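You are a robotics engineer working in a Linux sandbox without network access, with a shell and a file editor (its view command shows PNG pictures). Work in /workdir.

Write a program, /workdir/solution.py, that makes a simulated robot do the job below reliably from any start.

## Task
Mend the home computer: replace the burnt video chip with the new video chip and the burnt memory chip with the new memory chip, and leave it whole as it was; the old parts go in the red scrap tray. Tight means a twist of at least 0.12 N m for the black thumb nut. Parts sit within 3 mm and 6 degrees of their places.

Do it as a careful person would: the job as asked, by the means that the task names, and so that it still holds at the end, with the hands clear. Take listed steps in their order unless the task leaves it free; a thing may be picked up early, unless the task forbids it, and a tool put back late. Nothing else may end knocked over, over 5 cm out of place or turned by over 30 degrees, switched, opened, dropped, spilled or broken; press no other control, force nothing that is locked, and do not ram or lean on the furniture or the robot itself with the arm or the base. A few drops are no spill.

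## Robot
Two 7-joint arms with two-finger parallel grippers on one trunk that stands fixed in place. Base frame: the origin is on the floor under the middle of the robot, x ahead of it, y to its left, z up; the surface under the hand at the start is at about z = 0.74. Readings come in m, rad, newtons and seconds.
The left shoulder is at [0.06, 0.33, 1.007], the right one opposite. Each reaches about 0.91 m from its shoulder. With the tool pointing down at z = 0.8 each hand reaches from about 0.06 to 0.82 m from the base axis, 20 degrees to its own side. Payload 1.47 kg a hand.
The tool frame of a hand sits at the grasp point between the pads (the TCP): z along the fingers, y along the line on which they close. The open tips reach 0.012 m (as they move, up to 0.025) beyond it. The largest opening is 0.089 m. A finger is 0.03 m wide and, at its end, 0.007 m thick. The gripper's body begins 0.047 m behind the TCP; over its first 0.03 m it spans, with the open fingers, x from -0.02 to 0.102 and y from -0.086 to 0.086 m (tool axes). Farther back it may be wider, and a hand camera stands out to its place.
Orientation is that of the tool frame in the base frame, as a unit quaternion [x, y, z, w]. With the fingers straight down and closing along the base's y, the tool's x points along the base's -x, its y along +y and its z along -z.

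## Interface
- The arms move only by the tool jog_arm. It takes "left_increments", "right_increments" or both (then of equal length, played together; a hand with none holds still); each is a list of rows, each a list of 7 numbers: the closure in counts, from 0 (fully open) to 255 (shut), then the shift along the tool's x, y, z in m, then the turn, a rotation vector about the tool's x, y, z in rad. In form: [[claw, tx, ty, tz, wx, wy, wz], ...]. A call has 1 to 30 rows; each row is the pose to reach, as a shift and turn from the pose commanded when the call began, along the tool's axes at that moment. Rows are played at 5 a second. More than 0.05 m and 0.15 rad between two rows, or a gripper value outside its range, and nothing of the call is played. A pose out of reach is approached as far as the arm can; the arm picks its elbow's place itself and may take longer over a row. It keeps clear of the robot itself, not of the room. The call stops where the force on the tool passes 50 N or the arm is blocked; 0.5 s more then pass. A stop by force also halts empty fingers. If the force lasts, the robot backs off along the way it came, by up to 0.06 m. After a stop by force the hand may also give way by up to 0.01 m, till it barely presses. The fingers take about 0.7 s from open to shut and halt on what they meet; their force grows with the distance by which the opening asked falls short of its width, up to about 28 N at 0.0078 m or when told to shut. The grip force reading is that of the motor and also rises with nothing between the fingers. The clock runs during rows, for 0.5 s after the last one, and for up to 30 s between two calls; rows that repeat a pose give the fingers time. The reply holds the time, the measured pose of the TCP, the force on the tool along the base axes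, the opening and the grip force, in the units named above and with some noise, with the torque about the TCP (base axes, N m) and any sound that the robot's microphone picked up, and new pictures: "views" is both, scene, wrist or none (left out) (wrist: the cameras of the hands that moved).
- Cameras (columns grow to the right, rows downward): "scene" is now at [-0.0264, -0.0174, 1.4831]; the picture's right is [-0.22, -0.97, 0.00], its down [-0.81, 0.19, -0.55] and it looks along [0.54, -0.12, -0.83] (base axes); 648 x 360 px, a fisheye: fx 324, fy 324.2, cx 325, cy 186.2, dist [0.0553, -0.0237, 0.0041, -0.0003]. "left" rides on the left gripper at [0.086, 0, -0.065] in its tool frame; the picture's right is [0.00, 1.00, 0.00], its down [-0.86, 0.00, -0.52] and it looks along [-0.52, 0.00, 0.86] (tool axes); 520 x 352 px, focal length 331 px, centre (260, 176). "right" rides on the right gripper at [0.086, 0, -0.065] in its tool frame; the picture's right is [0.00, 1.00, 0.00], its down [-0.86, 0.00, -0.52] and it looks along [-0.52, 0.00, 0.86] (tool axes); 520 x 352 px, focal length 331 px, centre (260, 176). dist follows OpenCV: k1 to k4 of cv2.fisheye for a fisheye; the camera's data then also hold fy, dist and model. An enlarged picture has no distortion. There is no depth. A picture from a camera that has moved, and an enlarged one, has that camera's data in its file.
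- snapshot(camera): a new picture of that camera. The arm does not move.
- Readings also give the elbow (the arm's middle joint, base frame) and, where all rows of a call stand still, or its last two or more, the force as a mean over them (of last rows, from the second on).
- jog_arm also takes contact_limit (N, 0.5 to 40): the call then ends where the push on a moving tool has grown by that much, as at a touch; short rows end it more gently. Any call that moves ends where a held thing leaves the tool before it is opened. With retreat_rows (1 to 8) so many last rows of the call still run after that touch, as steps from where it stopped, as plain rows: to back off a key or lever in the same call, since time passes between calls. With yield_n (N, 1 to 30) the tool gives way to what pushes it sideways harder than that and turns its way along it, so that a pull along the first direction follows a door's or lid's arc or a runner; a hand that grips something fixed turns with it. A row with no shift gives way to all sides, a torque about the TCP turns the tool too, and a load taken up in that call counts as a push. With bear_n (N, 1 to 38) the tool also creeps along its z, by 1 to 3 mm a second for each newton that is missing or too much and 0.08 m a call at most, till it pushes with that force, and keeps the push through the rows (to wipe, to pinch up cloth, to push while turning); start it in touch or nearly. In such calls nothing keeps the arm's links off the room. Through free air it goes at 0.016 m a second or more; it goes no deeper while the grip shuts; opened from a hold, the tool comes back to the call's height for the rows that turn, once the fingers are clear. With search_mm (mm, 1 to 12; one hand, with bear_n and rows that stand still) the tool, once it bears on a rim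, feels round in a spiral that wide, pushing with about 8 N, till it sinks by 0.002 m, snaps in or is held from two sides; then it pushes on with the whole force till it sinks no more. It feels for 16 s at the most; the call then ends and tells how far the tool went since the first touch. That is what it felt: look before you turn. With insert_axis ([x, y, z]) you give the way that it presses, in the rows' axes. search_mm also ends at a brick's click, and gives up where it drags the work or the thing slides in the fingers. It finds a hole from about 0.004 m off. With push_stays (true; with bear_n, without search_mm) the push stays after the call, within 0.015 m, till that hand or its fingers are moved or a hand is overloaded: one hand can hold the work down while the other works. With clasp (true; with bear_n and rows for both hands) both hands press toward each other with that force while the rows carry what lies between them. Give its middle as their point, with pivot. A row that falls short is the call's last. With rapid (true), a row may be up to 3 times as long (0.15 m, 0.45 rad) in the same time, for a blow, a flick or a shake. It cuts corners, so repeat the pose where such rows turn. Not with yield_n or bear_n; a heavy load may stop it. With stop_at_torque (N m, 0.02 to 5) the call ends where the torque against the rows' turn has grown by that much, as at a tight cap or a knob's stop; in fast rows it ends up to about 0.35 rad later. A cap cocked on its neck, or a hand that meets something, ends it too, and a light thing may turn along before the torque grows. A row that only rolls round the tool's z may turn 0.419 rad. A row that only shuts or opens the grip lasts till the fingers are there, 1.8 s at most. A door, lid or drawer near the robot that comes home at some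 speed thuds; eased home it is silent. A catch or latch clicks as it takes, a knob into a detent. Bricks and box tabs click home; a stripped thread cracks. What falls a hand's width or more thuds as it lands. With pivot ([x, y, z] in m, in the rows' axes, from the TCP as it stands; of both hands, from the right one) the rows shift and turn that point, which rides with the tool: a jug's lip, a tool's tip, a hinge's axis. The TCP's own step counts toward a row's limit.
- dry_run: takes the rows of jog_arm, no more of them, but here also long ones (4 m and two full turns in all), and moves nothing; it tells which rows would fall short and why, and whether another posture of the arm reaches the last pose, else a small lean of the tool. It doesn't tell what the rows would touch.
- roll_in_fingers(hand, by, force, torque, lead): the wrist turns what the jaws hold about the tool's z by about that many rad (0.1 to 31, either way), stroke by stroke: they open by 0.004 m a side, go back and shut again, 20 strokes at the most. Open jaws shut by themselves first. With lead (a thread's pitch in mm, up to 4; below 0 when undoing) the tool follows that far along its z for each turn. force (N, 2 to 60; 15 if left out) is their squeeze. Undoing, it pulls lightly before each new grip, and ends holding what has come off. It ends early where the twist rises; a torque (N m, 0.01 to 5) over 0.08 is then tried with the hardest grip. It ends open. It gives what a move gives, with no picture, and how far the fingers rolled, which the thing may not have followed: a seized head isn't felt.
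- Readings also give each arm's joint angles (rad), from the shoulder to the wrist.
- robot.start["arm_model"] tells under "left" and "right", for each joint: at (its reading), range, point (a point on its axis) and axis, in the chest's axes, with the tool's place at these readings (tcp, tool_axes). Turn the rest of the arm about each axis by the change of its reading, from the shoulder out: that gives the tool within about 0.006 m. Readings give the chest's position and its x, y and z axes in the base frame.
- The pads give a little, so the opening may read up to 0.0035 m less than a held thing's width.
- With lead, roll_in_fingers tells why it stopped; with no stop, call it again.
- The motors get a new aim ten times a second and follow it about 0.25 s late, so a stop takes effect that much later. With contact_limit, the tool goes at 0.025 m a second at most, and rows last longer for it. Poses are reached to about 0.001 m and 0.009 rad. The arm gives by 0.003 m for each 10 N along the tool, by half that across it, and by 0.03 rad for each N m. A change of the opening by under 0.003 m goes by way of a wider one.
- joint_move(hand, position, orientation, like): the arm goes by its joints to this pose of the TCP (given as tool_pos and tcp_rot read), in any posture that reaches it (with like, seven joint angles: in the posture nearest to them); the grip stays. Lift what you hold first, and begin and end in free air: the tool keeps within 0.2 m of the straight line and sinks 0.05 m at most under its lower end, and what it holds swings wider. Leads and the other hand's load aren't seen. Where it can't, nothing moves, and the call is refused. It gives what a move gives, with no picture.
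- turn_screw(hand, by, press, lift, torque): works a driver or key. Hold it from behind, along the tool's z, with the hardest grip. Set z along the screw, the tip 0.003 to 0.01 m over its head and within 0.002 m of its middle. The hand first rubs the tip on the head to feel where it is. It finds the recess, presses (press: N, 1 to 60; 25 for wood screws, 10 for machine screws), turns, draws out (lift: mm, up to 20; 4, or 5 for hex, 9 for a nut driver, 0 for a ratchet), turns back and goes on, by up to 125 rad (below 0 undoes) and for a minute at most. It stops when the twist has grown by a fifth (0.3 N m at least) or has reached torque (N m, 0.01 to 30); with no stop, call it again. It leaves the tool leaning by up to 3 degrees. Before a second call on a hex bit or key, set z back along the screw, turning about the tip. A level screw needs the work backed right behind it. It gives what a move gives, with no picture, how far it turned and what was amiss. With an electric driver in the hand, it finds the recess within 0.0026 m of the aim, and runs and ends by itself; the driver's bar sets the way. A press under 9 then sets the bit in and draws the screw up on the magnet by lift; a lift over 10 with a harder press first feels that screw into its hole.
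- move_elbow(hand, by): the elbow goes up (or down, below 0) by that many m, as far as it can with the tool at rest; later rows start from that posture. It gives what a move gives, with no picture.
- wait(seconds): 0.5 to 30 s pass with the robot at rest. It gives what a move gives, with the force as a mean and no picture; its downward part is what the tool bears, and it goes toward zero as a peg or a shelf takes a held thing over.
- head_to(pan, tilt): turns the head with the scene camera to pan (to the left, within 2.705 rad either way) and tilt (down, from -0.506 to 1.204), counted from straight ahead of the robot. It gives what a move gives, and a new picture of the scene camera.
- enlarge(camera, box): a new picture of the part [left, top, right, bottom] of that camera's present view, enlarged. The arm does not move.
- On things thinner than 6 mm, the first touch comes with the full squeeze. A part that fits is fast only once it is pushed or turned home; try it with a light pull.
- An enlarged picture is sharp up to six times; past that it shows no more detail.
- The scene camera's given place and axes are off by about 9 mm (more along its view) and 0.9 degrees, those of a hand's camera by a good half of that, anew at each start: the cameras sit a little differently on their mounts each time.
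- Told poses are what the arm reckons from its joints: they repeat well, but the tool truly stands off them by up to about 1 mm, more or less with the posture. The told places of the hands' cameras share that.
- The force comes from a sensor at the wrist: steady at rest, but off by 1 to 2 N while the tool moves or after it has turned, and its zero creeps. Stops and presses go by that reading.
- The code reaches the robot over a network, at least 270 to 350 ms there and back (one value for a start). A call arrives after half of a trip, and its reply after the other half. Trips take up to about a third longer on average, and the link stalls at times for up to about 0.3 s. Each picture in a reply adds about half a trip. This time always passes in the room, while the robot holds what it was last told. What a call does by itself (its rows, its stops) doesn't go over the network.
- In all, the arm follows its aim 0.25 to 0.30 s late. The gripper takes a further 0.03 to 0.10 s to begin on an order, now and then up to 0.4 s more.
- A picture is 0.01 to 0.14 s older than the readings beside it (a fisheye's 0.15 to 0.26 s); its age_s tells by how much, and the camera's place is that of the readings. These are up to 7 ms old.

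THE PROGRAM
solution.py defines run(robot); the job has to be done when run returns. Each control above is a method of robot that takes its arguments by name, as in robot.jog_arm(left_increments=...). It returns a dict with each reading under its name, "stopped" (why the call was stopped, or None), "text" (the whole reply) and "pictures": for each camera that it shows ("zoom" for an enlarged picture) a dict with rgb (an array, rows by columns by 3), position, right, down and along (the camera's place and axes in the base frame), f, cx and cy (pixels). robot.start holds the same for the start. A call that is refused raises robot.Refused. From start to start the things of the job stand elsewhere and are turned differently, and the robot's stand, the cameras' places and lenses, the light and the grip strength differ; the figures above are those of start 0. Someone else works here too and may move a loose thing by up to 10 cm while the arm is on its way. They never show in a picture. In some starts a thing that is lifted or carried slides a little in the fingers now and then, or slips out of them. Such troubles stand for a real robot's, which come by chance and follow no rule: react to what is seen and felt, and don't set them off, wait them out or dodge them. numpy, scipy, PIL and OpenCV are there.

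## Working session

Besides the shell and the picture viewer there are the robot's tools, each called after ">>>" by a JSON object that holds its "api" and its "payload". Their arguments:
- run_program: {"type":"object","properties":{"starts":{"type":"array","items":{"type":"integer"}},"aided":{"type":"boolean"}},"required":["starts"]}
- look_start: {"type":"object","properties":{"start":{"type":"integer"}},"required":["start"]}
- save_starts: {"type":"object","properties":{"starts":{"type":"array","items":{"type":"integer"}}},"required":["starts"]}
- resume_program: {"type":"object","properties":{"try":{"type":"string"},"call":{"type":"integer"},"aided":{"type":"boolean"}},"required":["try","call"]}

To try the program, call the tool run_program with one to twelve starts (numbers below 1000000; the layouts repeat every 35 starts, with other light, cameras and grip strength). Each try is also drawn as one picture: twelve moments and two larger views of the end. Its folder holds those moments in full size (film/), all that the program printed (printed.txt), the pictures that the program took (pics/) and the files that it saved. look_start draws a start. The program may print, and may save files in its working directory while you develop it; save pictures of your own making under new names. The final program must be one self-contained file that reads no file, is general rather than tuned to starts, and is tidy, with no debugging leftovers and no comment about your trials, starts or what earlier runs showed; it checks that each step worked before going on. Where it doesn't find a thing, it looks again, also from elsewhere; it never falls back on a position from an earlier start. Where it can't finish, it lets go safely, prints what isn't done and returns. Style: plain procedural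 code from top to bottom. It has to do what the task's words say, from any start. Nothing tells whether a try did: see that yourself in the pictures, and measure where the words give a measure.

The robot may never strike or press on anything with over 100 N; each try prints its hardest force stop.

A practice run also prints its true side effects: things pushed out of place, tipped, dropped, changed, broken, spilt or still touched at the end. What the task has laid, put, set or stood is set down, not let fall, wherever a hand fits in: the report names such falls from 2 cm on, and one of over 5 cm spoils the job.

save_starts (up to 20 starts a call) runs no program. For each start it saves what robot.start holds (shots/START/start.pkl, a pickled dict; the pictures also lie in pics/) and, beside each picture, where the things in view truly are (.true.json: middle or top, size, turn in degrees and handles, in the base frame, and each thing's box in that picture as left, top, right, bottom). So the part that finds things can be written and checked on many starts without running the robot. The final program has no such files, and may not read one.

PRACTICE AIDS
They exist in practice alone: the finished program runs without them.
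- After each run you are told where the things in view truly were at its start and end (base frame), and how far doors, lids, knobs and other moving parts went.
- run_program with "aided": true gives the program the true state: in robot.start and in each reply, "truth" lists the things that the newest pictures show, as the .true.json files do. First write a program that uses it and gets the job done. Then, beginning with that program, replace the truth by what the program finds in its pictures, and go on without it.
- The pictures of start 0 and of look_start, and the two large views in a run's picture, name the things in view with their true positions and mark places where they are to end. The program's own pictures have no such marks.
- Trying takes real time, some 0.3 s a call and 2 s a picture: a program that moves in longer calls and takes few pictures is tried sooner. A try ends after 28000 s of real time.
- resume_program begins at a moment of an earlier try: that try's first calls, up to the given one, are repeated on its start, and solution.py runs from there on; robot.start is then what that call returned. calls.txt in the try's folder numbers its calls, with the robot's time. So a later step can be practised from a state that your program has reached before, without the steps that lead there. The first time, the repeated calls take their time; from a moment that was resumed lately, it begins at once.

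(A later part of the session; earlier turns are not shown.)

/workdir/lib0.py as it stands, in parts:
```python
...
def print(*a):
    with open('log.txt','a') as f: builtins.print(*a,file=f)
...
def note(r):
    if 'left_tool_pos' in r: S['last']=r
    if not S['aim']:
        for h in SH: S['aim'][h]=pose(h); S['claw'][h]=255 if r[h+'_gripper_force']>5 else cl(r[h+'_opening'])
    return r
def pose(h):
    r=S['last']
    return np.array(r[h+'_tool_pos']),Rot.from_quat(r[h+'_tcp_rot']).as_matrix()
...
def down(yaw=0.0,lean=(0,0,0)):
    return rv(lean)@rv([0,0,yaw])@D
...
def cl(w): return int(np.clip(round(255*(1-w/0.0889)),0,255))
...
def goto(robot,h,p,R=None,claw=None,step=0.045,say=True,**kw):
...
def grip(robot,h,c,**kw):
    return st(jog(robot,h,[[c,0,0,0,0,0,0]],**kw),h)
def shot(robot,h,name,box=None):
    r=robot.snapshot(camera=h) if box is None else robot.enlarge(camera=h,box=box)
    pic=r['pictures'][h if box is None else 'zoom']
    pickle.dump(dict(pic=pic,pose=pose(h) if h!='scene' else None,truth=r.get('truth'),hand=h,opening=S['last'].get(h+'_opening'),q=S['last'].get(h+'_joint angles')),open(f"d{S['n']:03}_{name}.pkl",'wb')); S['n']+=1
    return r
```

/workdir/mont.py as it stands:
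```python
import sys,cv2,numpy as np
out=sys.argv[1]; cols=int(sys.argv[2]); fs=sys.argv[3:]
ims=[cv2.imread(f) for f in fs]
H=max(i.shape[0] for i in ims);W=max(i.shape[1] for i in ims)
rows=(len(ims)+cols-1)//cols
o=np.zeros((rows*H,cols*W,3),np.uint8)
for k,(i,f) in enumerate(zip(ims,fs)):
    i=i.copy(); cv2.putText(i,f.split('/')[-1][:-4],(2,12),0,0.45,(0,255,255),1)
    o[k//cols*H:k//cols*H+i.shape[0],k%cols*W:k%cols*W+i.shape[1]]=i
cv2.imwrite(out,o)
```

```bash
cd /workdir; d=$(ls -d runs/*start3 | tail -1); echo $d; ls $d; cat $d/log.txt | cut -c1-220; python3 mont.py tmp/a.png 4 $(ls $d/pics/*.png | grep -v 000_ | tail -8)
```

```text
runs/007_start3
calls.txt
d000_closed.pkl
d001_closed.pkl
d002_closed.pkl
d003_closed.pkl
d004_nut.pkl
d005_nutheld.pkl
d006_nut.pkl
d007_nutheld.pkl
d008_nut.pkl
d009_nutheld.pkl
d010_shield.pkl
d011_shield.pkl
d012_shield.pkl
d013_shield.pkl
d014_inside.pkl
d015_inside.pkl
d016_inside.pkl
d017_inside.pkl
film
film.png
log.txt
pics
printed.txt
solution.py
3.8 r goto [ 0.35 -0.45  1.  ] err [0.4 0.4 0.1] 0.17 F [0.0, -0.2, 0.3] op 0.0888 0.0 j7 -1.869 
5.9 l goto [0.565 0.018 0.86 ] err [ 0.3 -0.7  0.3] 0.24 F [0.3, -1.2, 0.3] op 0.0888 0.0 j7 -2.063 
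8.8 l goto [0.565 0.018 0.86 ] err [ 0.5 -0.1  0.3] 0.11 F [0.2, -1.6, -0.7] op 0.0888 0.0 j7 -1.342 
12.2 l goto [0.565 0.018 0.86 ] err [ 0.4 -0.6  0.1] 0.26 F [0.3, -2.5, -0.7] op 0.0888 0.1 j7 0.108 
15.6 l goto [0.565 0.018 0.86 ] err [ 0.2 -0.4  0.1] 0.24 F [0.1, -1.5, -0.3] op 0.0888 0.1 j7 1.583 
17.2 l goto [0.565 0.018 0.85 ] err [0.4 0.7 0.1] 0.3 F [0.5, -2.3, -0.5] op 0.0888 0.1 j7 1.58 
servo [0.4 0.7 0.1]
18.3 l goto [0.5646 0.0173 0.8499] err [-0.2 -0.6 -0.2] 0.3 F [0.0, -1.7, -0.4] op 0.0888 0.1 j7 1.581 
servo [-0.6 -1.3 -0.3]
19.4 l goto [0.5652 0.0186 0.8502] err [-0.2 -0.4 -0.6] 0.3 F [0.2, -2.0, -0.5] op 0.0888 0.1 j7 1.58 
servo [ 0.   0.2 -0.4]
20.5 l goto [0.5652 0.0184 0.8506] err [-0.3 -0.3  0.4] 0.3 F [0.1, -1.8, -0.4] op 0.0888 0.1 j7 1.58 
servo [-0.1  0.1  1. ]
21.6 l goto [0.5653 0.0183 0.8496] err [-0.2 -0.3  0.1] 0.3 F [0.1, -1.8, -0.4] op 0.0888 0.1 j7 1.58 
servo [ 0.1  0.  -0.3]
25.9 l goto [0.613 0.08  0.861] err [ 0.3 -0.3  0.3] 0.36 F [0.4, -0.8, -0.1] op 0.0404 0.0 j7 -2.178 
26.9 l goto [0.613 0.08  0.831] err [ 0.9 -0.2  0.6] 0.13 F [0.3, -0.9, -0.4] op 0.0404 0.2 j7 -2.208 
29.3 l goto [0.613 0.08  0.811] err [ 0.5 -0.5  0. ] 0.06 F [0.1, 0.0, 0.2] op 0.0404 0.1 j7 -2.215 
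34.5   at [0.6131, 0.0803, 0.8116] F [-1.7, 4.2, 0.1] Mz -0.03 op 0.0184 28.0 j7 2.513 
42.9   at [0.6128, 0.0803, 0.8127] F [-1.8, 4.4, 0.1] Mz -0.04 op 0.0192 28.4 j7 2.793 
50.8   at [0.6126, 0.0806, 0.8132] F [-1.3, 4.3, 0.0] Mz -0.05 op 0.0184 27.9 j7 2.8 
59.6   at [0.6139, 0.0807, 0.8142] F [2.9, 2.2, 0.1] Mz -0.05 op 0.0187 27.8 j7 2.8 
67.3   at [0.6135, 0.0806, 0.8151] F [-1.3, 4.3, 0.5] Mz -0.04 op 0.0187 27.9 j7 2.8 
75.0   at [0.613, 0.0806, 0.8153] F [-1.9, 4.3, 0.2] Mz -0.05 op 0.0192 28.4 j7 2.801 
83.8   at [0.6138, 0.0801, 0.8163] F [2.2, 2.2, 0.7] Mz -0.04 op 0.0187 28.0 j7 2.796 
85.1 l goto [0.613  0.08   0.8279] err [ 0.  -0.3 -0.3] 0.06 F [-0.2, 0.3, -0.4] op 0.0187 28.2 j7 2.798 
real 104.90553879737854
86.4 l goto [0.613  0.08   0.8579] err [ 0.3 -0.4 -0.3] 0.21 F [0.0, -0.1, -0.4] op 0.0187 27.9 j7 2.813 
90.5 l goto [0.4   0.25  0.858] err [-0.6  0.1 -0.3] 0.2 F [0.2, -1.5, -0.3] op 0.0187 28.1 j7 1.082 
91.8 l goto [0.4   0.25  0.783] err [ 0.4  0.3 -0.2] 0.16 F [0.1, -1.6, -0.6] op 0.0187 27.4 j7 1.005 
93.6 l goto [0.4   0.25  0.763] err [0.6 0.1 5.2] 0.2 F [0.0, 0.2, 0.7] op 0.0187 27.6 j7 0.984 stopped in row 1 (left hand): TOUCH
95.1   at [0.4006, 0.2501, 0.7682] F [0.2, 0.3, -0.1] Mz 0.0 op 0.0396 0.1 j7 0.984 
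96.4 l goto [0.4   0.25  0.858] err [ 0.3  0.1 -0.1] 0.33 F [0.2, 0.1, -0.4] op 0.0396 0.1 j7 1.096 
101.8 l goto [ 0.613 -0.044  0.861] err [ 0.2 -0.2  0.2] 0.33 F [0.3, 0.8, 0.3] op 0.0396 0.0 j7 -2.005 
102.9 l goto [ 0.613 -0.044  0.831] err [ 0.3 -0.7  1. ] 0.17 F [-0.1, 1.0, 0.0] op 0.0396 0.0 j7 -2.026 
105.1 l goto [ 0.613 -0.044  0.811] err [ 0.6  0.  -0.2] 0.17 F [-0.2, 0.0, 0.3] op 0.0396 0.1 j7 -2.032 
110.6   at [0.6132, -0.0433, 0.8123] F [-2.2, 3.1, 0.2] Mz -0.01 op 0.0199 28.1 j7 2.632 
118.2   at [0.6134, -0.0434, 0.8127] F [-2.3, 3.9, 0.3] Mz -0.03 op 0.0196 28.1 j7 2.794 
126.4   at [0.6132, -0.0437, 0.8135] F [-1.8, 3.7, 0.9] Mz -0.03 op 0.0199 27.5 j7 2.8 
134.1   at [0.6135, -0.0436, 0.8143] F [0.8, 1.5, 0.3] Mz -0.03 op 0.0199 27.8 j7 2.794 
141.8   at [0.6132, -0.0434, 0.8151] F [-2.5, 3.7, 0.3] Mz -0.03 op 0.0192 27.8 j7 2.805 
149.6   at [0.6133, -0.0435, 0.8152] F [-2.5, 3.1, 0.7] Mz -0.03 op 0.0184 27.8 j7 2.801 
157.3   at [0.6134, -0.044, 0.8163] F [0.2, 0.9, -0.2] Mz -0.01 op 0.0184 28.4 j7 2.796 
158.7 l goto [ 0.613  -0.044   0.8279] err [ 0.3 -0.2 -0. ] 0.31 F [0.1, 0.0, -0.4] op 0.0184 27.4 j7 2.798 
real 205.1955008506775
159.8 l goto [ 0.613  -0.044   0.8579] err [-0.3 -0.4 -0.7] 0.41 F [-0.1, 0.0, 0.0] op 0.0184 27.3 j7 2.813 
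163.0 l goto [0.4   0.3   0.858] err [-0.4 -0.3  0. ] 0.17 F [0.0, -1.8, -0.1] op 0.0184 28.1 j7 0.967 
164.3 l goto [0.4   0.3   0.783] err [0.2 0.4 0.1] 0.2 F [-0.1, -1.2, -0.1] op 0.0184 27.5 j7 0.892 
166.2 l goto [0.4   0.3   0.763] err [0.5 0.3 4.7] 0.2 F [0.0, 0.1, 0.0] op 0.0184 28.1 j7 0.866 stopped in row 1 (left hand): TOUCH
167.7   at [0.4005, 0.3003, 0.7677] F [-0.2, 0.1, 0.0] Mz 0.0 op 0.0396 0.0 j7 0.866 
169.2 l goto [0.4   0.3   0.858] err [0.1 0.  0.2] 0.43 F [0.0, 0.0, -0.1] op 0.0396 0.0 j7 0.979 
174.4 l goto [ 0.517 -0.044  0.861] err [-0.3 -0.9 -1.3] 0.22 F [-0.5, 0.7, -0.4] op 0.0396 0.0 j7 -1.208 
175.7 l goto [ 0.517 -0.044  0.831] err [ 0.5  0.4 -0. ] 0.12 F [-0.1, 0.8, 0.0] op 0.0396 0.1 j7 -1.161 
177.8 l goto [ 0.517 -0.044  0.811] err [ 0.1  0.2 -0.3] 0.12 F [-0.5, 0.3, -0.3] op 0.0396 0.0 j7 -1.147 
183.8   at [0.5174, -0.0437, 0.8114] F [-0.2, -0.1, -0.2] Mz 0.0 op 0.0199 28.0 j7 2.772 
191.6   at [0.5171, -0.044, 0.8125] F [1.3, -0.2, -0.4] Mz 0.01 op 0.0196 27.9 j7 2.803 
199.3   at [0.5171, -0.0436, 0.8126] F [0.3, 0.4, 0.0] Mz 0.03 op 0.0187 27.9 j7 2.805 
207.1   at [0.5171, -0.0444, 0.8136] F [1.1, -0.3, 0.0] Mz 0.01 op 0.0184 27.9 j7 2.798 
214.8   at [0.5172, -0.0443, 0.8143] F [1.0, 0.1, 0.2] Mz 0.01 op 0.0187 27.6 j7 2.803 
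222.5   at [0.5171, -0.0439, 0.8146] F [1.1, -0.3, -0.2] Mz 0.01 op 0.0187 28.1 j7 2.812 
230.2   at [0.5171, -0.0443, 0.8157] F [0.0, 0.0, -0.1] Mz 0.02 op 0.0187 27.7 j7 2.801 
231.6 l goto [ 0.517  -0.044   0.8279] err [-0.2  0.  -0.1] 0.16 F [0.2, 0.1, -0.4] op 0.0187 28.4 j7 2.793 
real 307.24638199806213
232.7 l goto [ 0.517  -0.044   0.8579] err [ 0.4  0.2 -0.5] 0.28 F [0.1, -0.2, 0.0] op 0.0187 27.9 j7 2.773 
236.2 l goto [0.4   0.35  0.858] err [0.6 0.  0.3] 0.17 F [-0.1, 0.0, -0.3] op 0.0187 28.1 j7 2.227 
237.5 l goto [0.4   0.35  0.783] err [ 0.3 -0.1  0.3] 0.17 F [0.4, -0.1, 0.0] op 0.0187 28.5 j7 2.307 
239.4 l goto [0.4   0.35  0.763] err [0.4 0.3 3.9] 0.17 F [0.2, 0.0, 0.2] op 0.0187 27.7 j7 2.33 stopped in row 1 (left hand): TOUCH
240.7   at [0.4003, 0.3503, 0.7669] F [0.1, 0.0, -0.1] Mz 0.0 op 0.0396 0.2 j7 2.33 
242.2 l goto [0.4   0.35  0.858] err [ 0.2 -0.3  0.3] 0.33 F [0.0, 0.0, -0.3] op 0.0396 0.0 j7 2.22 
247.4 l goto [0.565 0.018 0.86 ] err [ 0.3 -0.6  0.5] 0.14 F [0.1, 0.4, -0.2] op 0.0396 0.1 j7 -0.401 
250.8 l goto [0.565 0.018 0.811] err [ 0.1 -0.9  0.2] 0.18 F [-0.4, 0.0, 0.1] op 0.0396 0.0 j7 -0.379 
252.4   at [0.5652, 0.0173, 0.8115] F [-0.5, 0.3, 0.0] Mz 0.01 op 0.004 25.9 j7 -0.379 
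256.4 l goto [0.565 0.018 0.875] err [0.1 0.  0.2] 0.18 F [0.4, -0.2, -1.4] op 0.004 26.3 j7 -0.407 
259.7 l goto [0.565 0.238 0.874] err [ 0.5 -1.   0.3] 0.18 F [0.3, -0.1, -1.3] op 0.004 26.7 j7 -0.651 
261.8 l goto [0.565 0.238 0.814] err [ 1.1 -0.4  0.7] 0.18 F [0.2, -0.2, -1.4] op 0.004 25.9 j7 -0.632 
263.7 l goto [0.565 0.238 0.794] err [ 1.3 -0.3  4.9] 0.16 F [0.4, 0.1, 0.3] op 0.004 26.2 j7 -0.623 stopped in row 1 (left hand): TOUCH
265.4   at [0.5663, 0.2377, 0.7988] F [0.2, 0.0, 0.1] Mz 0.01 op 0.04 0.2 j7 -0.623 
266.8 l goto [0.565 0.238 0.874] err [0.5 0.  0.5] 0.16 F [0.2, 0.4, 0.2] op 0.04 0.1 j7 -0.656 
270.9 l goto [0.565 0.018 0.85 ] err [ 0.5  0.3 -0.6] 0.29 F [0.2, 1.0, 0.1] op 0.0883 0.0 j7 -1.164 
273.7 l goto [0.565 0.018 0.85 ] err [0.6 0.  0.1] 0.26 F [0.2, 0.1, -0.1] op 0.0883 0.2 j7 -0.391 
277.0 l goto [0.565 0.018 0.85 ] err [-0.1 -0.4  0.4] 0.28 F [0.0, -0.8, -0.1] op 0.0883 0.0 j7 1.14 
280.4 l goto [0.565 0.018 0.85 ] err [-0.3 -0.6  0. ] 0.0 F [0.0, 0.2, 0.0] op 0.0883 0.1 j7 2.649 
{'name': 'tin shield', 'centre': [0.566, 0.239, 0.764], 'size': [0.148, 0.12, 0.048], 'yaw': -90.0, 'tilt': 0, 'foot_top_z': [0.74, 0.788]}
{'name': 'new video chip', 'centre': [0.696, 0.074, 0.748], 'size': [0.051, 0.016, 0.009], 'yaw': 123.0, 'tilt': 32, 'foot_top_z': [0.74, 0.756]}
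{'name': 'processor chip', 'centre': [0.566, 0.022, 0.758], 'size': [0.051, 0.016, 0.009], 'yaw': -90.0, 'tilt': 0, 'foot_top_z': [0.753, 0.762]}
{'name': 'new memory chip', 'centre': [0.385, -0.014, 0.745], 'size': [0.036, 0.016, 0.009], 'yaw': 155.0, 'tilt': 0, 'foot_top_z': [0.74, 0.749]}
{'name': 'sound chip', 'centre': [0.527, -0.096, 0.758], 'size': [0.036, 0.016, 0.009], 'yaw': -90.0, 'tilt': 0, 'foot_top_z': [0.753, 0.762]}
{'name': 'system chip', 'centre': [0.563, -0.096, 0.758], 'size': [0.036, 0.016, 0.009], 'yaw': -90.0, 'tilt': 0, 'foot_top_z': [0.753, 0.762]}
{'name': 'heat sink', 'centre': [0.601, 0.022, 0.767], 'size': [0.038, 0.022, 0.018], 'yaw': -90.0, 'tilt': 0, 'foot_top_z': [0.758, 0.776]}
{'name': 'clock board', 'centre': [0.53, 0.024, 0.769], 'size': [0.09, 0.03, 0.015], 'yaw': -90.0, 'tilt': 0, 'foot_top_z': [0.761, 0.776]}
{'name': 'black thumb nut', 'centre': [0.4, 0.251, 0.748], 'size': [0.02, 0.02, 0.016], 'yaw': -111.0, 'tilt': 0, 'foot_top_z': [0.74, 0.756]}
{'name': 'black thumb nut', 'centre': [0.4, 0.3, 0.748], 'size': [0.02, 0.02, 0.016], 'yaw': -66.0, 'tilt': 0, 'foot_top_z': [0.74, 0.756]}
{'name': 'black thumb nut', 'centre': [0.4, 0.35, 0.748], 'size': [0.02, 0.02, 0.016], 'yaw': -20.0, 'tilt': 0, 'foot_top_z': [0.74, 0.756]}
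{'name': 'burnt video chip', 'centre': [0.601, 0.022, 0.758], 'size': [0.051, 0.016, 0.009], 'yaw': -90.0, 'tilt': 0, 'foot_top_z': [0.753, 0.762]}
{'name': 'scrap', 'top': [0.74, -0.085, 0.744], 'size': [0.119, 0.084], 'yaw': -90.0}
{'name': 'chip pad', 'centre': [0.75, 0.069, 0.744], 'size': [0.072, 0.076, 0.008], 'yaw': -81.0, 'tilt': 0, 'foot_top_z': [0.74, 0.748]}
{'name': 'red scrap tray', 'centre': [0.74, -0.085, 0.751], 'size': [0.125, 0.09, 0.022], 'yaw': -90.0, 'tilt': 0, 'foot_top_z': [0.74, 0.762]}
{'name': 'control panel', 'centre': [0.59, -0.285, 0.753], 'size': [0.22, 0.15, 0.003], 'yaw': 0.0, 'tilt': 0, 'foot_top_z': [0.752, 0.755]}
real 375.23356652259827
```

View /workdir/tmp/a.png

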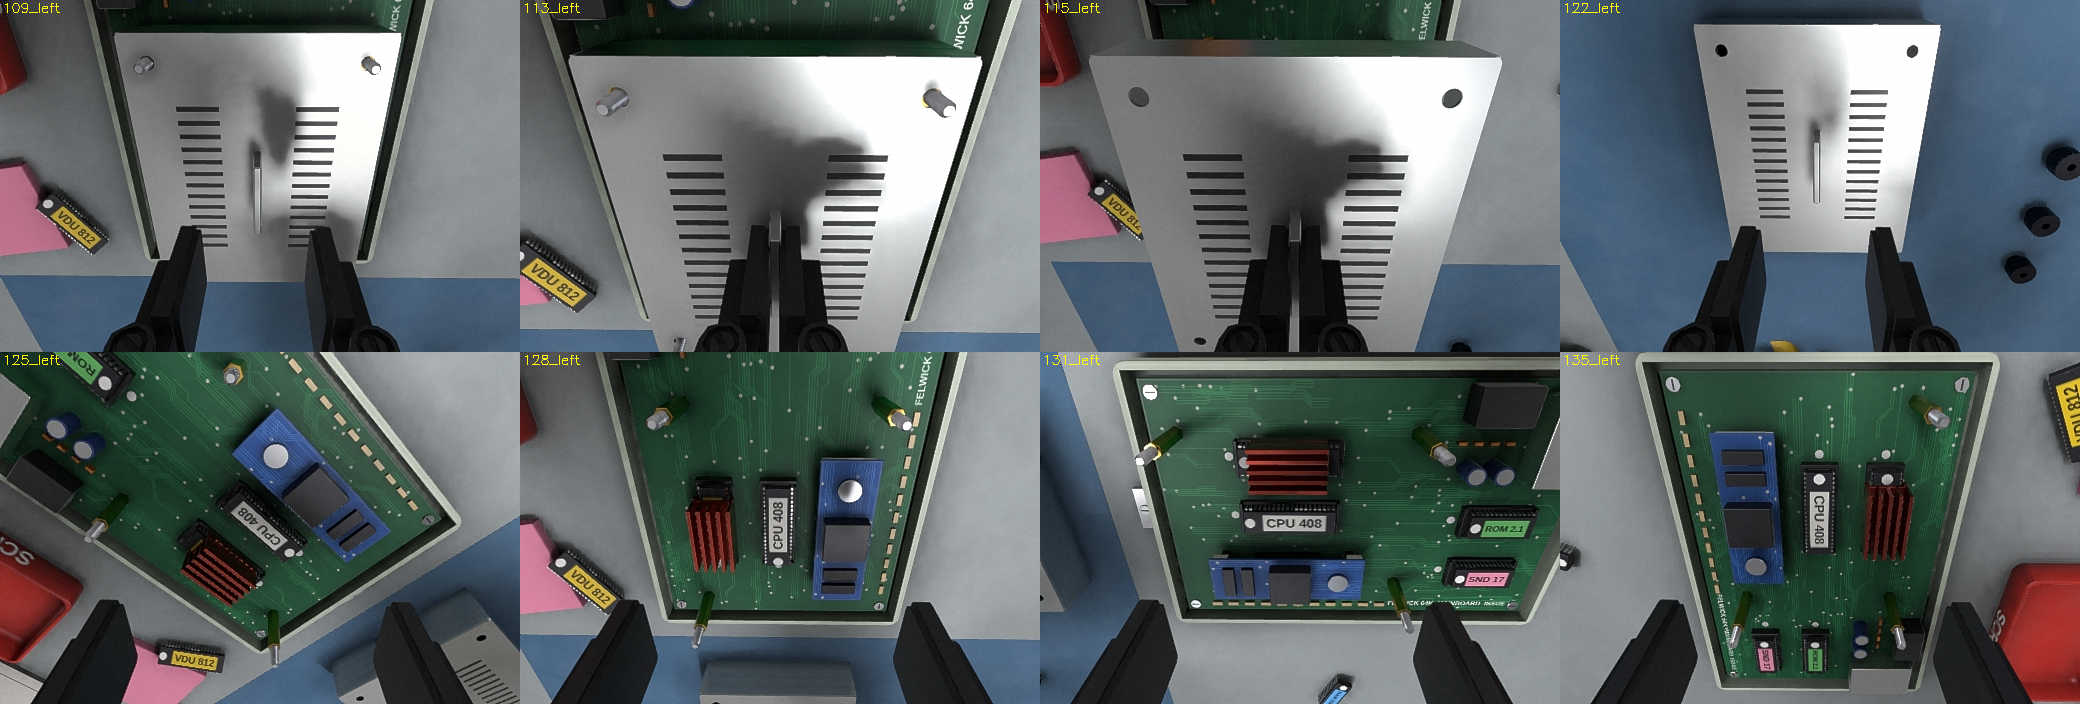

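```bash
cd /workdir; cat >> lib0.py <<'E'
def proj(pic,p):
    d=np.array(p)-pic['position']; z=d@pic['along']
    return np.array([pic['cx']+pic['f']*(d@pic['right'])/z,pic['cy']+pic['f']*(d@pic['down'])/z])
def zoom_at(robot,h,name,p,k=2.5):
    q,R=pose(h)
    pic=dict(position=q+R@[0.086,0,-0.065],right=R@[0,1,0],down=R@[-0.855,0,-0.519],along=R@[-0.519,0,0.855],f=331,cx=260,cy=176)
    u,v=proj(pic,p); w,hh=260/k,176/k
    u=np.clip(u,w,520-w); v=np.clip(v,hh,352-hh)
    return shot(robot,h,name,[int(u-w),int(v-hh),int(u+w),int(v+hh)])
E
cat lib0.py > solution.py; cat >> solution.py <<'E'
def run(robot):
    r=note(robot.start); r=note(robot.wait(seconds=0.5))
    h='left'; c=np.array([0.565,0.018,0])
    for yaw in (-np.pi/2,np.pi,np.pi/2):
        goto(robot,h,c+[0,0,0.815],down(yaw),claw=0)
        r=shot(robot,h,'inside')
        zoom_at(robot,h,'sink',c+[0.036,0.004,0.767],2)
        zoom_at(robot,h,'board',c+[-0.035,0.006,0.767],1.7)
E
sed -i "s/    if not S\['aim'\]:/    if not S['aim'] and 'last' in S:/" lib0.py solution.py
```

```text
(no output)
```

>>> {"api": "resume_program", "payload": {"try": "runs/007_start3", "call": 105, "aided": true}}

```text
start 3: the program ran to its end; ended at 294 s after 15 calls; force stops 0; side effects: none; picture: runs/008_start3/film.png
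truly, at the start (base frame, m): tin shield middle [0.565, 0.018, 0.777], turned -90.0 degrees; new video chip middle [0.696, 0.074, 0.748], turned 123.0 degrees; new memory chip middle [0.385, -0.014, 0.745], turned 155.0 degrees; sound chip middle [0.527, -0.096, 0.758], turned -90.0 degrees; system chip middle [0.563, -0.096, 0.758], turned -90.0 degrees; black thumb nut middle [0.613, 0.08, 0.791], turned -90.0 degrees; black thumb nut middle [0.613, -0.044, 0.791], turned -90.0 degrees; black thumb nut middle [0.517, -0.044, 0.791], turned -90.0 degrees; scrap top [0.74, -0.085, 0.744], turned -90.0 degrees; control panel middle [0.59, -0.285, 0.753], turned 0.0 degrees; panel rest middle [0.59, -0.285, 0.746], turned 0.0 degrees; arcade stick case middle [0.565, -0.53, 0.771], turned -90.0 degrees; lever unit middle [0.725, -0.405, 0.781], turned -90.0 degrees; chip pad middle [0.75, 0.069, 0.744], turned -81.0 degrees; dust washer middle [0.76, -0.325, 0.751], turned 90.0 degrees
truly, at the end (base frame, m): tin shield middle [0.566, 0.239, 0.764], turned -90.0 degrees; new video chip middle [0.696, 0.074, 0.748], turned 123.0 degrees; processor chip middle [0.566, 0.022, 0.758], turned -90.0 degrees; new memory chip middle [0.385, -0.014, 0.745], turned 155.0 degrees; sound chip middle [0.527, -0.096, 0.758], turned -90.0 degrees; system chip middle [0.563, -0.096, 0.758], turned -90.0 degrees; heat sink middle [0.601, 0.022, 0.767], turned -90.0 degrees; clock board middle [0.53, 0.024, 0.769], turned -90.0 degrees; black thumb nut middle [0.4, 0.251, 0.748], turned -111.0 degrees; black thumb nut middle [0.4, 0.3, 0.748], turned -66.0 degrees; burnt video chip middle [0.601, 0.022, 0.758], turned -90.0 degrees; scrap top [0.74, -0.085, 0.744], turned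 -90.0 degrees; chip pad middle [0.75, 0.069, 0.744], turned -81.0 degrees; red scrap tray middle [0.74, -0.085, 0.751], turned -90.0 degrees; control panel middle [0.59, -0.285, 0.753], turned 0.0 degrees; panel rest middle [0.59, -0.285, 0.746], turned 0.0 degrees
```

```bash
cd /workdir; d=$(ls -d runs/* | tail -1); echo $d; python3 mont.py tmp/b.png 3 $(ls $d/pics/*.png | tail -9)
```

```text
runs/008_start3
```

View /workdir/tmp/b.png

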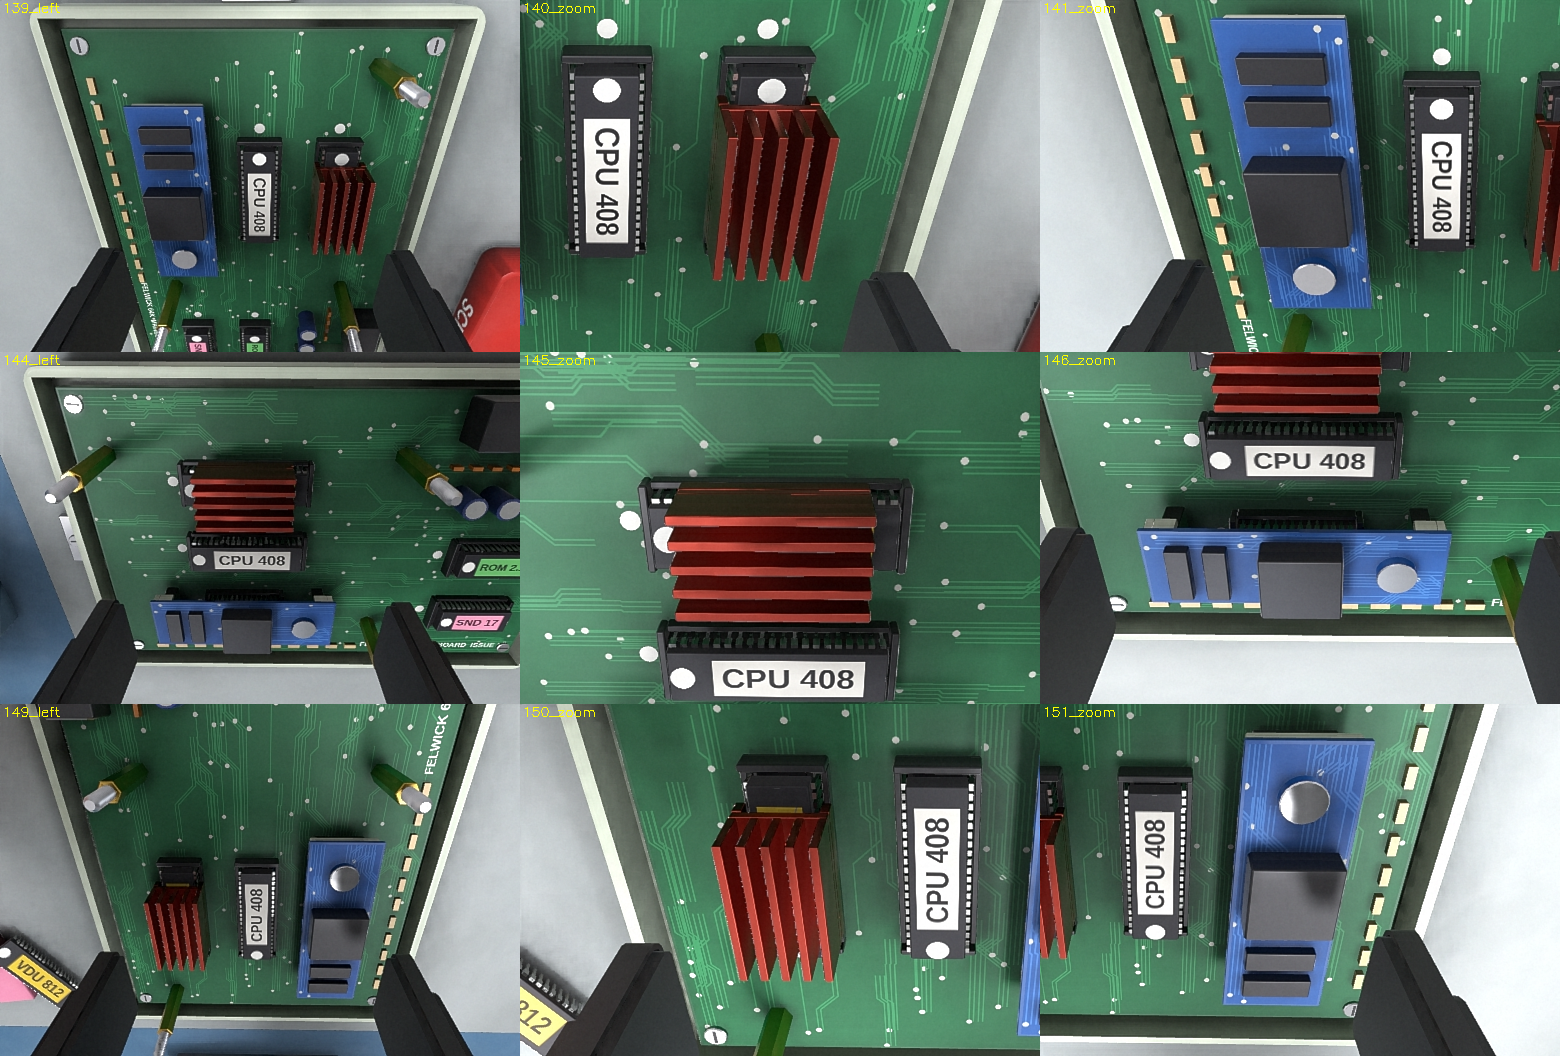

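```bash
cd /workdir; cat lib0.py > solution.py; cat >> solution.py <<'E'
def tr(r,*names):
    for t in r['truth']:
        if any(n in t['name'] for n in names): print('     ',t['name'],t.get('centre'),t['yaw'],t.get('tilt'),t.get('foot_top_z'))
def run(robot):
    r=note(robot.start); r=note(robot.wait(seconds=0.5))
    h='left'; c=np.array([0.565,0.018,0]); R=down(-np.pi/2)
    for name,d,w,q in (('heat',[0.036,0.004,0.790],0.022,[0.44,0.15,0.772]),('clock',[-0.035,0.004,0.7935],0.022,[0.44,0.06,0.7725]),('burnt vid',[0.036,0.004,0.783],0.016,[0.38,0.15,0.770]),('burnt mem',[-0.035,0.004,0.783],0.016,[0.38,0.07,0.770])):
        print(name)
        p=c+d; q=np.array(q)
        goto(robot,h,[*p[:2],0.84],R,claw=cl(w+0.01))
        goto(robot,h,p+[0,0,0.02],R)
        zoom_at(robot,h,'pre',p-[0,0,0.02],2)
        r=goto(robot,h,p,R,contact_limit=4)
        grip(robot,h,255)
        zoom_at(robot,h,'grip',p-[0,0,0.02],2)
        for i in range(1,7):
            goto(robot,h,p+[0,0,0.002*i],R)
        goto(robot,h,[*p[:2],0.84],R)
        r=shot(robot,h,'lifted'); tr(r,'heat','clock','burnt')
        goto(robot,h,[*q[:2],0.84],R)
        goto(robot,h,q+[0,0,0.01],R)
        goto(robot,h,q-[0,0,0.005],R,contact_limit=3)
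        grip(robot,h,cl(w+0.015))
        goto(robot,h,[*q[:2],0.84],R)
        r=zoom_at(robot,h,'put',q-[0,0,0.02],2); tr(r,name)
        if name in('clock','burnt mem'):
            for yaw in (np.pi,-np.pi/2):
                goto(robot,h,c+[0,0,0.83],down(yaw),claw=0)
                r=shot(robot,h,'inside')
                zoom_at(robot,h,'in',c+[0.0,0.004,0.757],1.9)
E
```

```text
(no output)
```

>>> {"api": "resume_program", "payload": {"try": "runs/007_start3", "call": 105, "aided": true}}

```text
start 3: the program ran to its end; ended at 393 s after 97 calls; force stops 0; side effects: none; picture: runs/009_start3/film.png
truly, at the start (base frame, m): tin shield middle [0.565, 0.018, 0.777], turned -90.0 degrees; new video chip middle [0.696, 0.074, 0.748], turned 123.0 degrees; new memory chip middle [0.385, -0.014, 0.745], turned 155.0 degrees; sound chip middle [0.527, -0.096, 0.758], turned -90.0 degrees; system chip middle [0.563, -0.096, 0.758], turned -90.0 degrees; black thumb nut middle [0.613, 0.08, 0.791], turned -90.0 degrees; black thumb nut middle [0.613, -0.044, 0.791], turned -90.0 degrees; black thumb nut middle [0.517, -0.044, 0.791], turned -90.0 degrees; scrap top [0.74, -0.085, 0.744], turned -90.0 degrees; control panel middle [0.59, -0.285, 0.753], turned 0.0 degrees; panel rest middle [0.59, -0.285, 0.746], turned 0.0 degrees; arcade stick case middle [0.565, -0.53, 0.771], turned -90.0 degrees; lever unit middle [0.725, -0.405, 0.781], turned -90.0 degrees; chip pad middle [0.75, 0.069, 0.744], turned -81.0 degrees; dust washer middle [0.76, -0.325, 0.751], turned 90.0 degrees
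truly, at the end (base frame, m): tin shield middle [0.566, 0.239, 0.764], turned -90.0 degrees; new video chip middle [0.696, 0.074, 0.748], turned 123.0 degrees; processor chip middle [0.566, 0.022, 0.758], turned -90.0 degrees; new memory chip middle [0.385, -0.014, 0.745], turned 155.0 degrees; sound chip middle [0.527, -0.096, 0.758], turned -90.0 degrees; system chip middle [0.563, -0.096, 0.758], turned -90.0 degrees; heat sink middle [0.44, 0.149, 0.749], turned -90.0 degrees; clock board middle [0.44, 0.062, 0.747], turned -90.0 degrees; black thumb nut middle [0.4, 0.251, 0.748], turned -111.0 degrees; black thumb nut middle [0.4, 0.3, 0.748], turned -66.0 degrees; burnt video chip middle [0.38, 0.15, 0.745], turned -90.0 degrees; burnt memory chip middle [0.38, 0.072, 0.745], turned -90.0 degrees; scrap top [0.74, -0.085, 0.744], turned -90.0 degrees; chip pad middle [0.75, 0.069, 0.744], turned -81.0 degrees; red scrap tray middle [0.74, -0.085, 0.751], turned -90.0 degrees; control panel middle [0.59, -0.285, 0.753], turned 0.0 degrees
```

```bash
cd /workdir; d=$(ls -d runs/* | tail -1); echo $d; cut -c1-200 $d/log.txt | sed 's/j7 [-0-9.]*//'; python3 mont.py tmp/b.png 4 $(ls $d/pics/*.png | tail -24)
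```

```text
runs/009_start3
heat
284.0 l goto [0.601 0.022 0.84 ] err [-0.2  0.7  0. ] 0.27 F [0.1, -0.1, -0.1] op 0.0324 0.1  
285.1 l goto [0.601 0.022 0.81 ] err [-0.3 -0.4  1.2] 0.18 F [0.1, -0.2, -0.2] op 0.0324 0.1  
287.3 l goto [0.601 0.022 0.79 ] err [-0.4  0.4 -0.3] 0.18 F [-0.1, 0.2, 0.2] op 0.0324 0.1  
288.6   at [0.6009, 0.0226, 0.7901] F [0.6, -0.1, 0.7] Mz 0.0 op 0.0221 28.2  
290.2 l goto [0.601 0.022 0.792] err [-0.1  0.6 -1.9] 0.23 F [1.5, -1.0, -3.9] op 0.0221 28.1  
291.3 l goto [0.601 0.022 0.794] err [0.  0.3 0.5] 0.2 F [-0.1, 0.2, -0.3] op 0.0221 28.1  heard: pop
292.4 l goto [0.601 0.022 0.796] err [-0.2  0.4  0.4] 0.23 F [-0.2, 0.3, -0.2] op 0.0221 28.2  
293.5 l goto [0.601 0.022 0.798] err [-0.1  0.6  0.1] 0.2 F [0.0, 0.5, -0.4] op 0.0221 28.3  
294.6 l goto [0.601 0.022 0.8  ] err [0.  0.6 0.1] 0.2 F [0.0, 0.3, -0.5] op 0.0221 28.0  
295.7 l goto [0.601 0.022 0.802] err [-0.2  0.6  0.3] 0.2 F [0.0, 0.2, -0.5] op 0.0221 28.1  
297.0 l goto [0.601 0.022 0.84 ] err [0.6 0.2 0.3] 0.2 F [0.0, 0.0, -0.1] op 0.0221 27.6  
      heat sink [0.601, 0.022, 0.818] -90.0 0 [0.809, 0.827]
      clock board [0.53, 0.024, 0.769] -90.0 0 [0.761, 0.776]
      burnt video chip [0.601, 0.022, 0.758] -90.0 0 [0.753, 0.762]
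299.4 l goto [0.44 0.15 0.84] err [-0.9 -0.4  0. ] 0.2 F [0.1, 0.1, 0.1] op 0.0221 28.4  
300.7 l goto [0.44  0.15  0.782] err [-0.8 -0.6 -0.2] 0.23 F [0.2, 0.4, -0.1] op 0.0221 27.9  
302.4 l goto [0.44  0.15  0.767] err [-0.4 -0.3  4.5] 0.23 F [-0.1, 0.5, 0.6] op 0.0221 27.9  stopped in row 1 (left hand): TOUCH
303.7   at [0.4405, 0.1498, 0.7715] F [0.1, -0.1, 0.0] Mz 0.01 op 0.0367 0.0  
305.0 l goto [0.44 0.15 0.84] err [-0.2  0.2 -0.1] 0.23 F [0.0, -0.1, -0.3] op 0.0367 0.2  
      heat sink [0.44, 0.149, 0.749] -90.0 0 [0.74, 0.758]
clock
307.3 l goto [0.53  0.022 0.84 ] err [-0.1  0.3 -0.2] 0.2 F [-0.2, 0.1, 0.2] op 0.0319 0.2  
308.4 l goto [0.53   0.022  0.8135] err [-0.3 -0.5  0.1] 0.16 F [0.1, -0.2, -0.3] op 0.0319 0.0  
310.6 l goto [0.53   0.022  0.7935] err [-0.1  0.4 -0.4] 0.23 F [0.2, 0.4, 0.3] op 0.0319 0.0  
311.9   at [0.5298, 0.0225, 0.7934] F [0.1, 0.3, 0.3] Mz -0.02 op 0.024 28.1  
313.5 l goto [0.53   0.022  0.7955] err [-0.2  0.5 -2.1] 0.16 F [1.2, -1.2, -4.7] op 0.024 27.9  
315.4 l goto [0.53   0.022  0.7975] err [-0.5  0.3 -1.9] 0.23 F [0.5, 0.4, 0.1] op 0.024 27.8  heard: pop
317.3 l goto [0.53   0.022  0.7995] err [-0.5  0.1 -0.6] 0.23 F [0.1, 0.4, -0.2] op 0.024 27.8  
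318.4 l goto [0.53   0.022  0.8015] err [-0.4  0.2 -0.4] 0.23 F [0.1, 0.3, -0.3] op 0.024 28.0  
319.5 l goto [0.53   0.022  0.8035] err [-0.7  0.3 -0.5] 0.23 F [0.0, 0.2, -0.1] op 0.024 27.4  
320.6 l goto [0.53   0.022  0.8055] err [-0.9  0.2 -0.8] 0.23 F [0.0, 0.1, -0.1] op 0.024 27.7  
321.7 l goto [0.53  0.022 0.84 ] err [ 0.2  0.5 -0.5] 0.23 F [-0.1, 0.2, -0.3] op 0.024 28.1  
      clock board [0.53, 0.024, 0.815] -90.0 0 [0.807, 0.822]
      burnt video chip [0.601, 0.022, 0.758] -90.0 0 [0.753, 0.762]
323.7 l goto [0.44 0.06 0.84] err [-0.7  0.3  0.1] 0.23 F [-0.1, 0.2, -0.1] op 0.024 27.6  
325.1 l goto [0.44   0.06   0.7825] err [-0.4  0.1 -0.3] 0.23 F [0.1, 0.2, -0.1] op 0.024 28.6  
326.8 l goto [0.44   0.06   0.7675] err [ 0.3 -0.1  4.7] 0.23 F [0.3, 0.1, 0.3] op 0.024 28.4  stopped in row 1 (left hand): TOUCH
328.1   at [0.4403, 0.06, 0.7722] F [0.0, 0.3, -0.2] Mz 0.01 op 0.0367 0.1  
329.4 l goto [0.44 0.06 0.84] err [-0.3  0.4 -0.6] 0.2 F [0.1, 0.1, -0.1] op 0.0367 0.1  
      clock board [0.44, 0.062, 0.747] -90.0 0 [0.74, 0.755]
332.8 l goto [0.565 0.018 0.83 ] err [-0.2 -0.2 -0.3] 0.2 F [0.4, -0.8, -0.1] op 0.0888 0.1  
336.6 l goto [0.565 0.018 0.83 ] err [ 0.   0.3 -0.2] 0.16 F [-0.3, 0.2, 0.1] op 0.0888 0.1  
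burnt vid
339.2 l goto [0.601 0.022 0.84 ] err [-0.3  0.   0. ] 0.0 F [0.1, 0.0, -0.1] op 0.0256 0.1  
340.4 l goto [0.601 0.022 0.803] err [0.2 0.  0.4] 0.0 F [-0.2, -0.1, -0.1] op 0.0256 0.0  
342.6 l goto [0.601 0.022 0.783] err [-0.4  0.  -0.1] 0.0 F [0.0, -0.2, 0.2] op 0.0256 0.1  
343.9   at [0.6008, 0.0219, 0.7842] F [0.6, -0.7, 2.0] Mz 0.0 op 0.0139 27.9  
345.5 l goto [0.601 0.022 0.785] err [-0.2 -0.1 -0.7] 0.0 F [1.5, -1.4, -1.0] op 0.0139 27.4  
346.6 l goto [0.601 0.022 0.787] err [ 0.1 -0.2  0.1] 0.16 F [-0.2, 0.0, 0.1] op 0.0139 27.7  heard: pop
347.8 l goto [0.601 0.022 0.789] err [0.1 0.4 0.2] 0.0 F [0.1, 0.1, -0.1] op 0.0139 27.6  
348.9 l goto [0.601 0.022 0.791] err [-0.1  0.3  0.2] 0.0 F [0.3, 0.0, -0.1] op 0.0139 27.4  
350.0 l goto [0.601 0.022 0.793] err [-0.1  0.4  0.2] 0.0 F [0.1, -0.2, 0.1] op 0.0139 28.1  
351.1 l goto [0.601 0.022 0.795] err [-0.2  0.4  0.1] 0.0 F [0.3, -0.1, 0.1] op 0.0139 27.4  
352.2 l goto [0.601 0.022 0.84 ] err [-0.2  0.2  0. ] 0.0 F [-0.1, -0.3, 0.0] op 0.0139 28.1  
      clock board [0.44, 0.062, 0.747] -90.0 0 [0.74, 0.755]
      burnt video chip [0.601, 0.023, 0.813] -90.0 0 [0.809, 0.818]
      burnt memory chip [0.53, 0.024, 0.758] -90.0 0 [0.753, 0.762]
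354.9 l goto [0.38 0.15 0.84] err [-0.5  0.  -0.2] 0.0 F [0.0, 0.1, 0.2] op 0.0139 28.0  
356.2 l goto [0.38 0.15 0.78] err [-0.7 -0.2 -0.7] 0.16 F [0.2, -0.1, 0.3] op 0.0139 28.0  
357.8 l goto [0.38  0.15  0.765] err [ 0.2 -0.8  6.2] 0.0 F [0.0, -0.2, 1.1] op 0.0139 27.9  stopped in row 1 (left hand): TOUCH
359.1   at [0.3799, 0.1503, 0.7714] F [-0.1, 0.0, -0.1] Mz 0.0 op 0.0312 0.1  
360.4 l goto [0.38 0.15 0.84] err [-0.3  0.6  0. ] 0.2 F [0.0, 0.0, 0.3] op 0.0312 0.0  
      burnt video chip [0.38, 0.15, 0.745] -90.0 0 [0.74, 0.749]
burnt mem
362.8 l goto [0.53  0.022 0.84 ] err [-0.3  0.   0. ] 0.26 F [-0.1, -0.3, -0.2] op 0.026 0.0  
364.1 l goto [0.53  0.022 0.803] err [-0.6  0.1 -0.2] 0.11 F [0.1, 0.3, -0.1] op 0.026 0.0  
366.3 l goto [0.53  0.022 0.783] err [ 0.1  0.  -0.3] 0.0 F [-0.3, 0.0, 0.0] op 0.026 0.0  
367.7   at [0.53, 0.0218, 0.7841] F [-0.6, -0.1, 1.8] Mz 0.0 op 0.0139 27.8  
369.3 l goto [0.53  0.022 0.785] err [-0.1 -0.1 -0.7] 0.0 F [0.6, -1.1, -2.3] op 0.0139 27.9  
370.5 l goto [0.53  0.022 0.787] err [0.3 0.1 0.5] 0.0 F [-0.1, 0.0, 0.0] op 0.0139 28.2  heard: pop
371.6 l goto [0.53  0.022 0.789] err [-0.2  0.   0.3] 0.0 F [-0.2, 0.3, -0.1] op 0.0139 28.3  
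372.8 l goto [0.53  0.022 0.791] err [-0.2  0.   0.3] 0.0 F [-0.2, 0.0, -0.3] op 0.0139 28.2  
373.9 l goto [0.53  0.022 0.793] err [-0.3 -0.1  0.3] 0.0 F [-0.3, 0.0, -0.3] op 0.0139 27.5  
375.0 l goto [0.53  0.022 0.795] err [-0.2  0.3  0.3] 0.0 F [0.1, 0.2, 0.0] op 0.0139 27.6  
376.3 l goto [0.53  0.022 0.84 ] err [-0.2 -0.8  0.6] 0.11 F [-0.1, 0.0, 0.2] op 0.0139 28.0  
      clock board [0.44, 0.062, 0.747] -90.0 0 [0.74, 0.755]
      burnt memory chip [0.53, 0.024, 0.813] -90.0 0 [0.809, 0.818]
378.7 l goto [0.38 0.07 0.84] err [-0.5 -0.1 -0.6] 0.14 F [-0.1, -0.3, 0.1] op 0.0139 28.5  
380.0 l goto [0.38 0.07 0.78] err [-0.9 -0.2 -0.3] 0.16 F [0.0, 0.1, 0.3] op 0.0139 27.7  
381.6 l goto [0.38  0.07  0.765] err [-0.4  0.2  6.2] 0.0 F [0.3, 0.2, 0.8] op 0.0139 27.2  stopped in row 1 (left hand): TOUCH
383.0   at [0.3795, 0.0702, 0.7711] F [0.1, 0.0, 0.0] Mz -0.01 op 0.0312 0.0  
384.3 l goto [0.38 0.07 0.84] err [-0.1  0.  -0.3] 0.11 F [0.0, 0.4, -0.3] op 0.0312 0.0  
      burnt memory chip [0.38, 0.072, 0.745] -90.0 0 [0.74, 0.749]
388.1 l goto [0.565 0.018 0.83 ] err [0.2 0.4 0.1] 0.43 F [0.1, -1.0, -0.2] op 0.0888 0.1  
392.1 l goto [0.565 0.018 0.83 ] err [0.2 0.5 0. ] 0.48 F [0.3, -0.2, -0.4] op 0.0888 0.1  
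```

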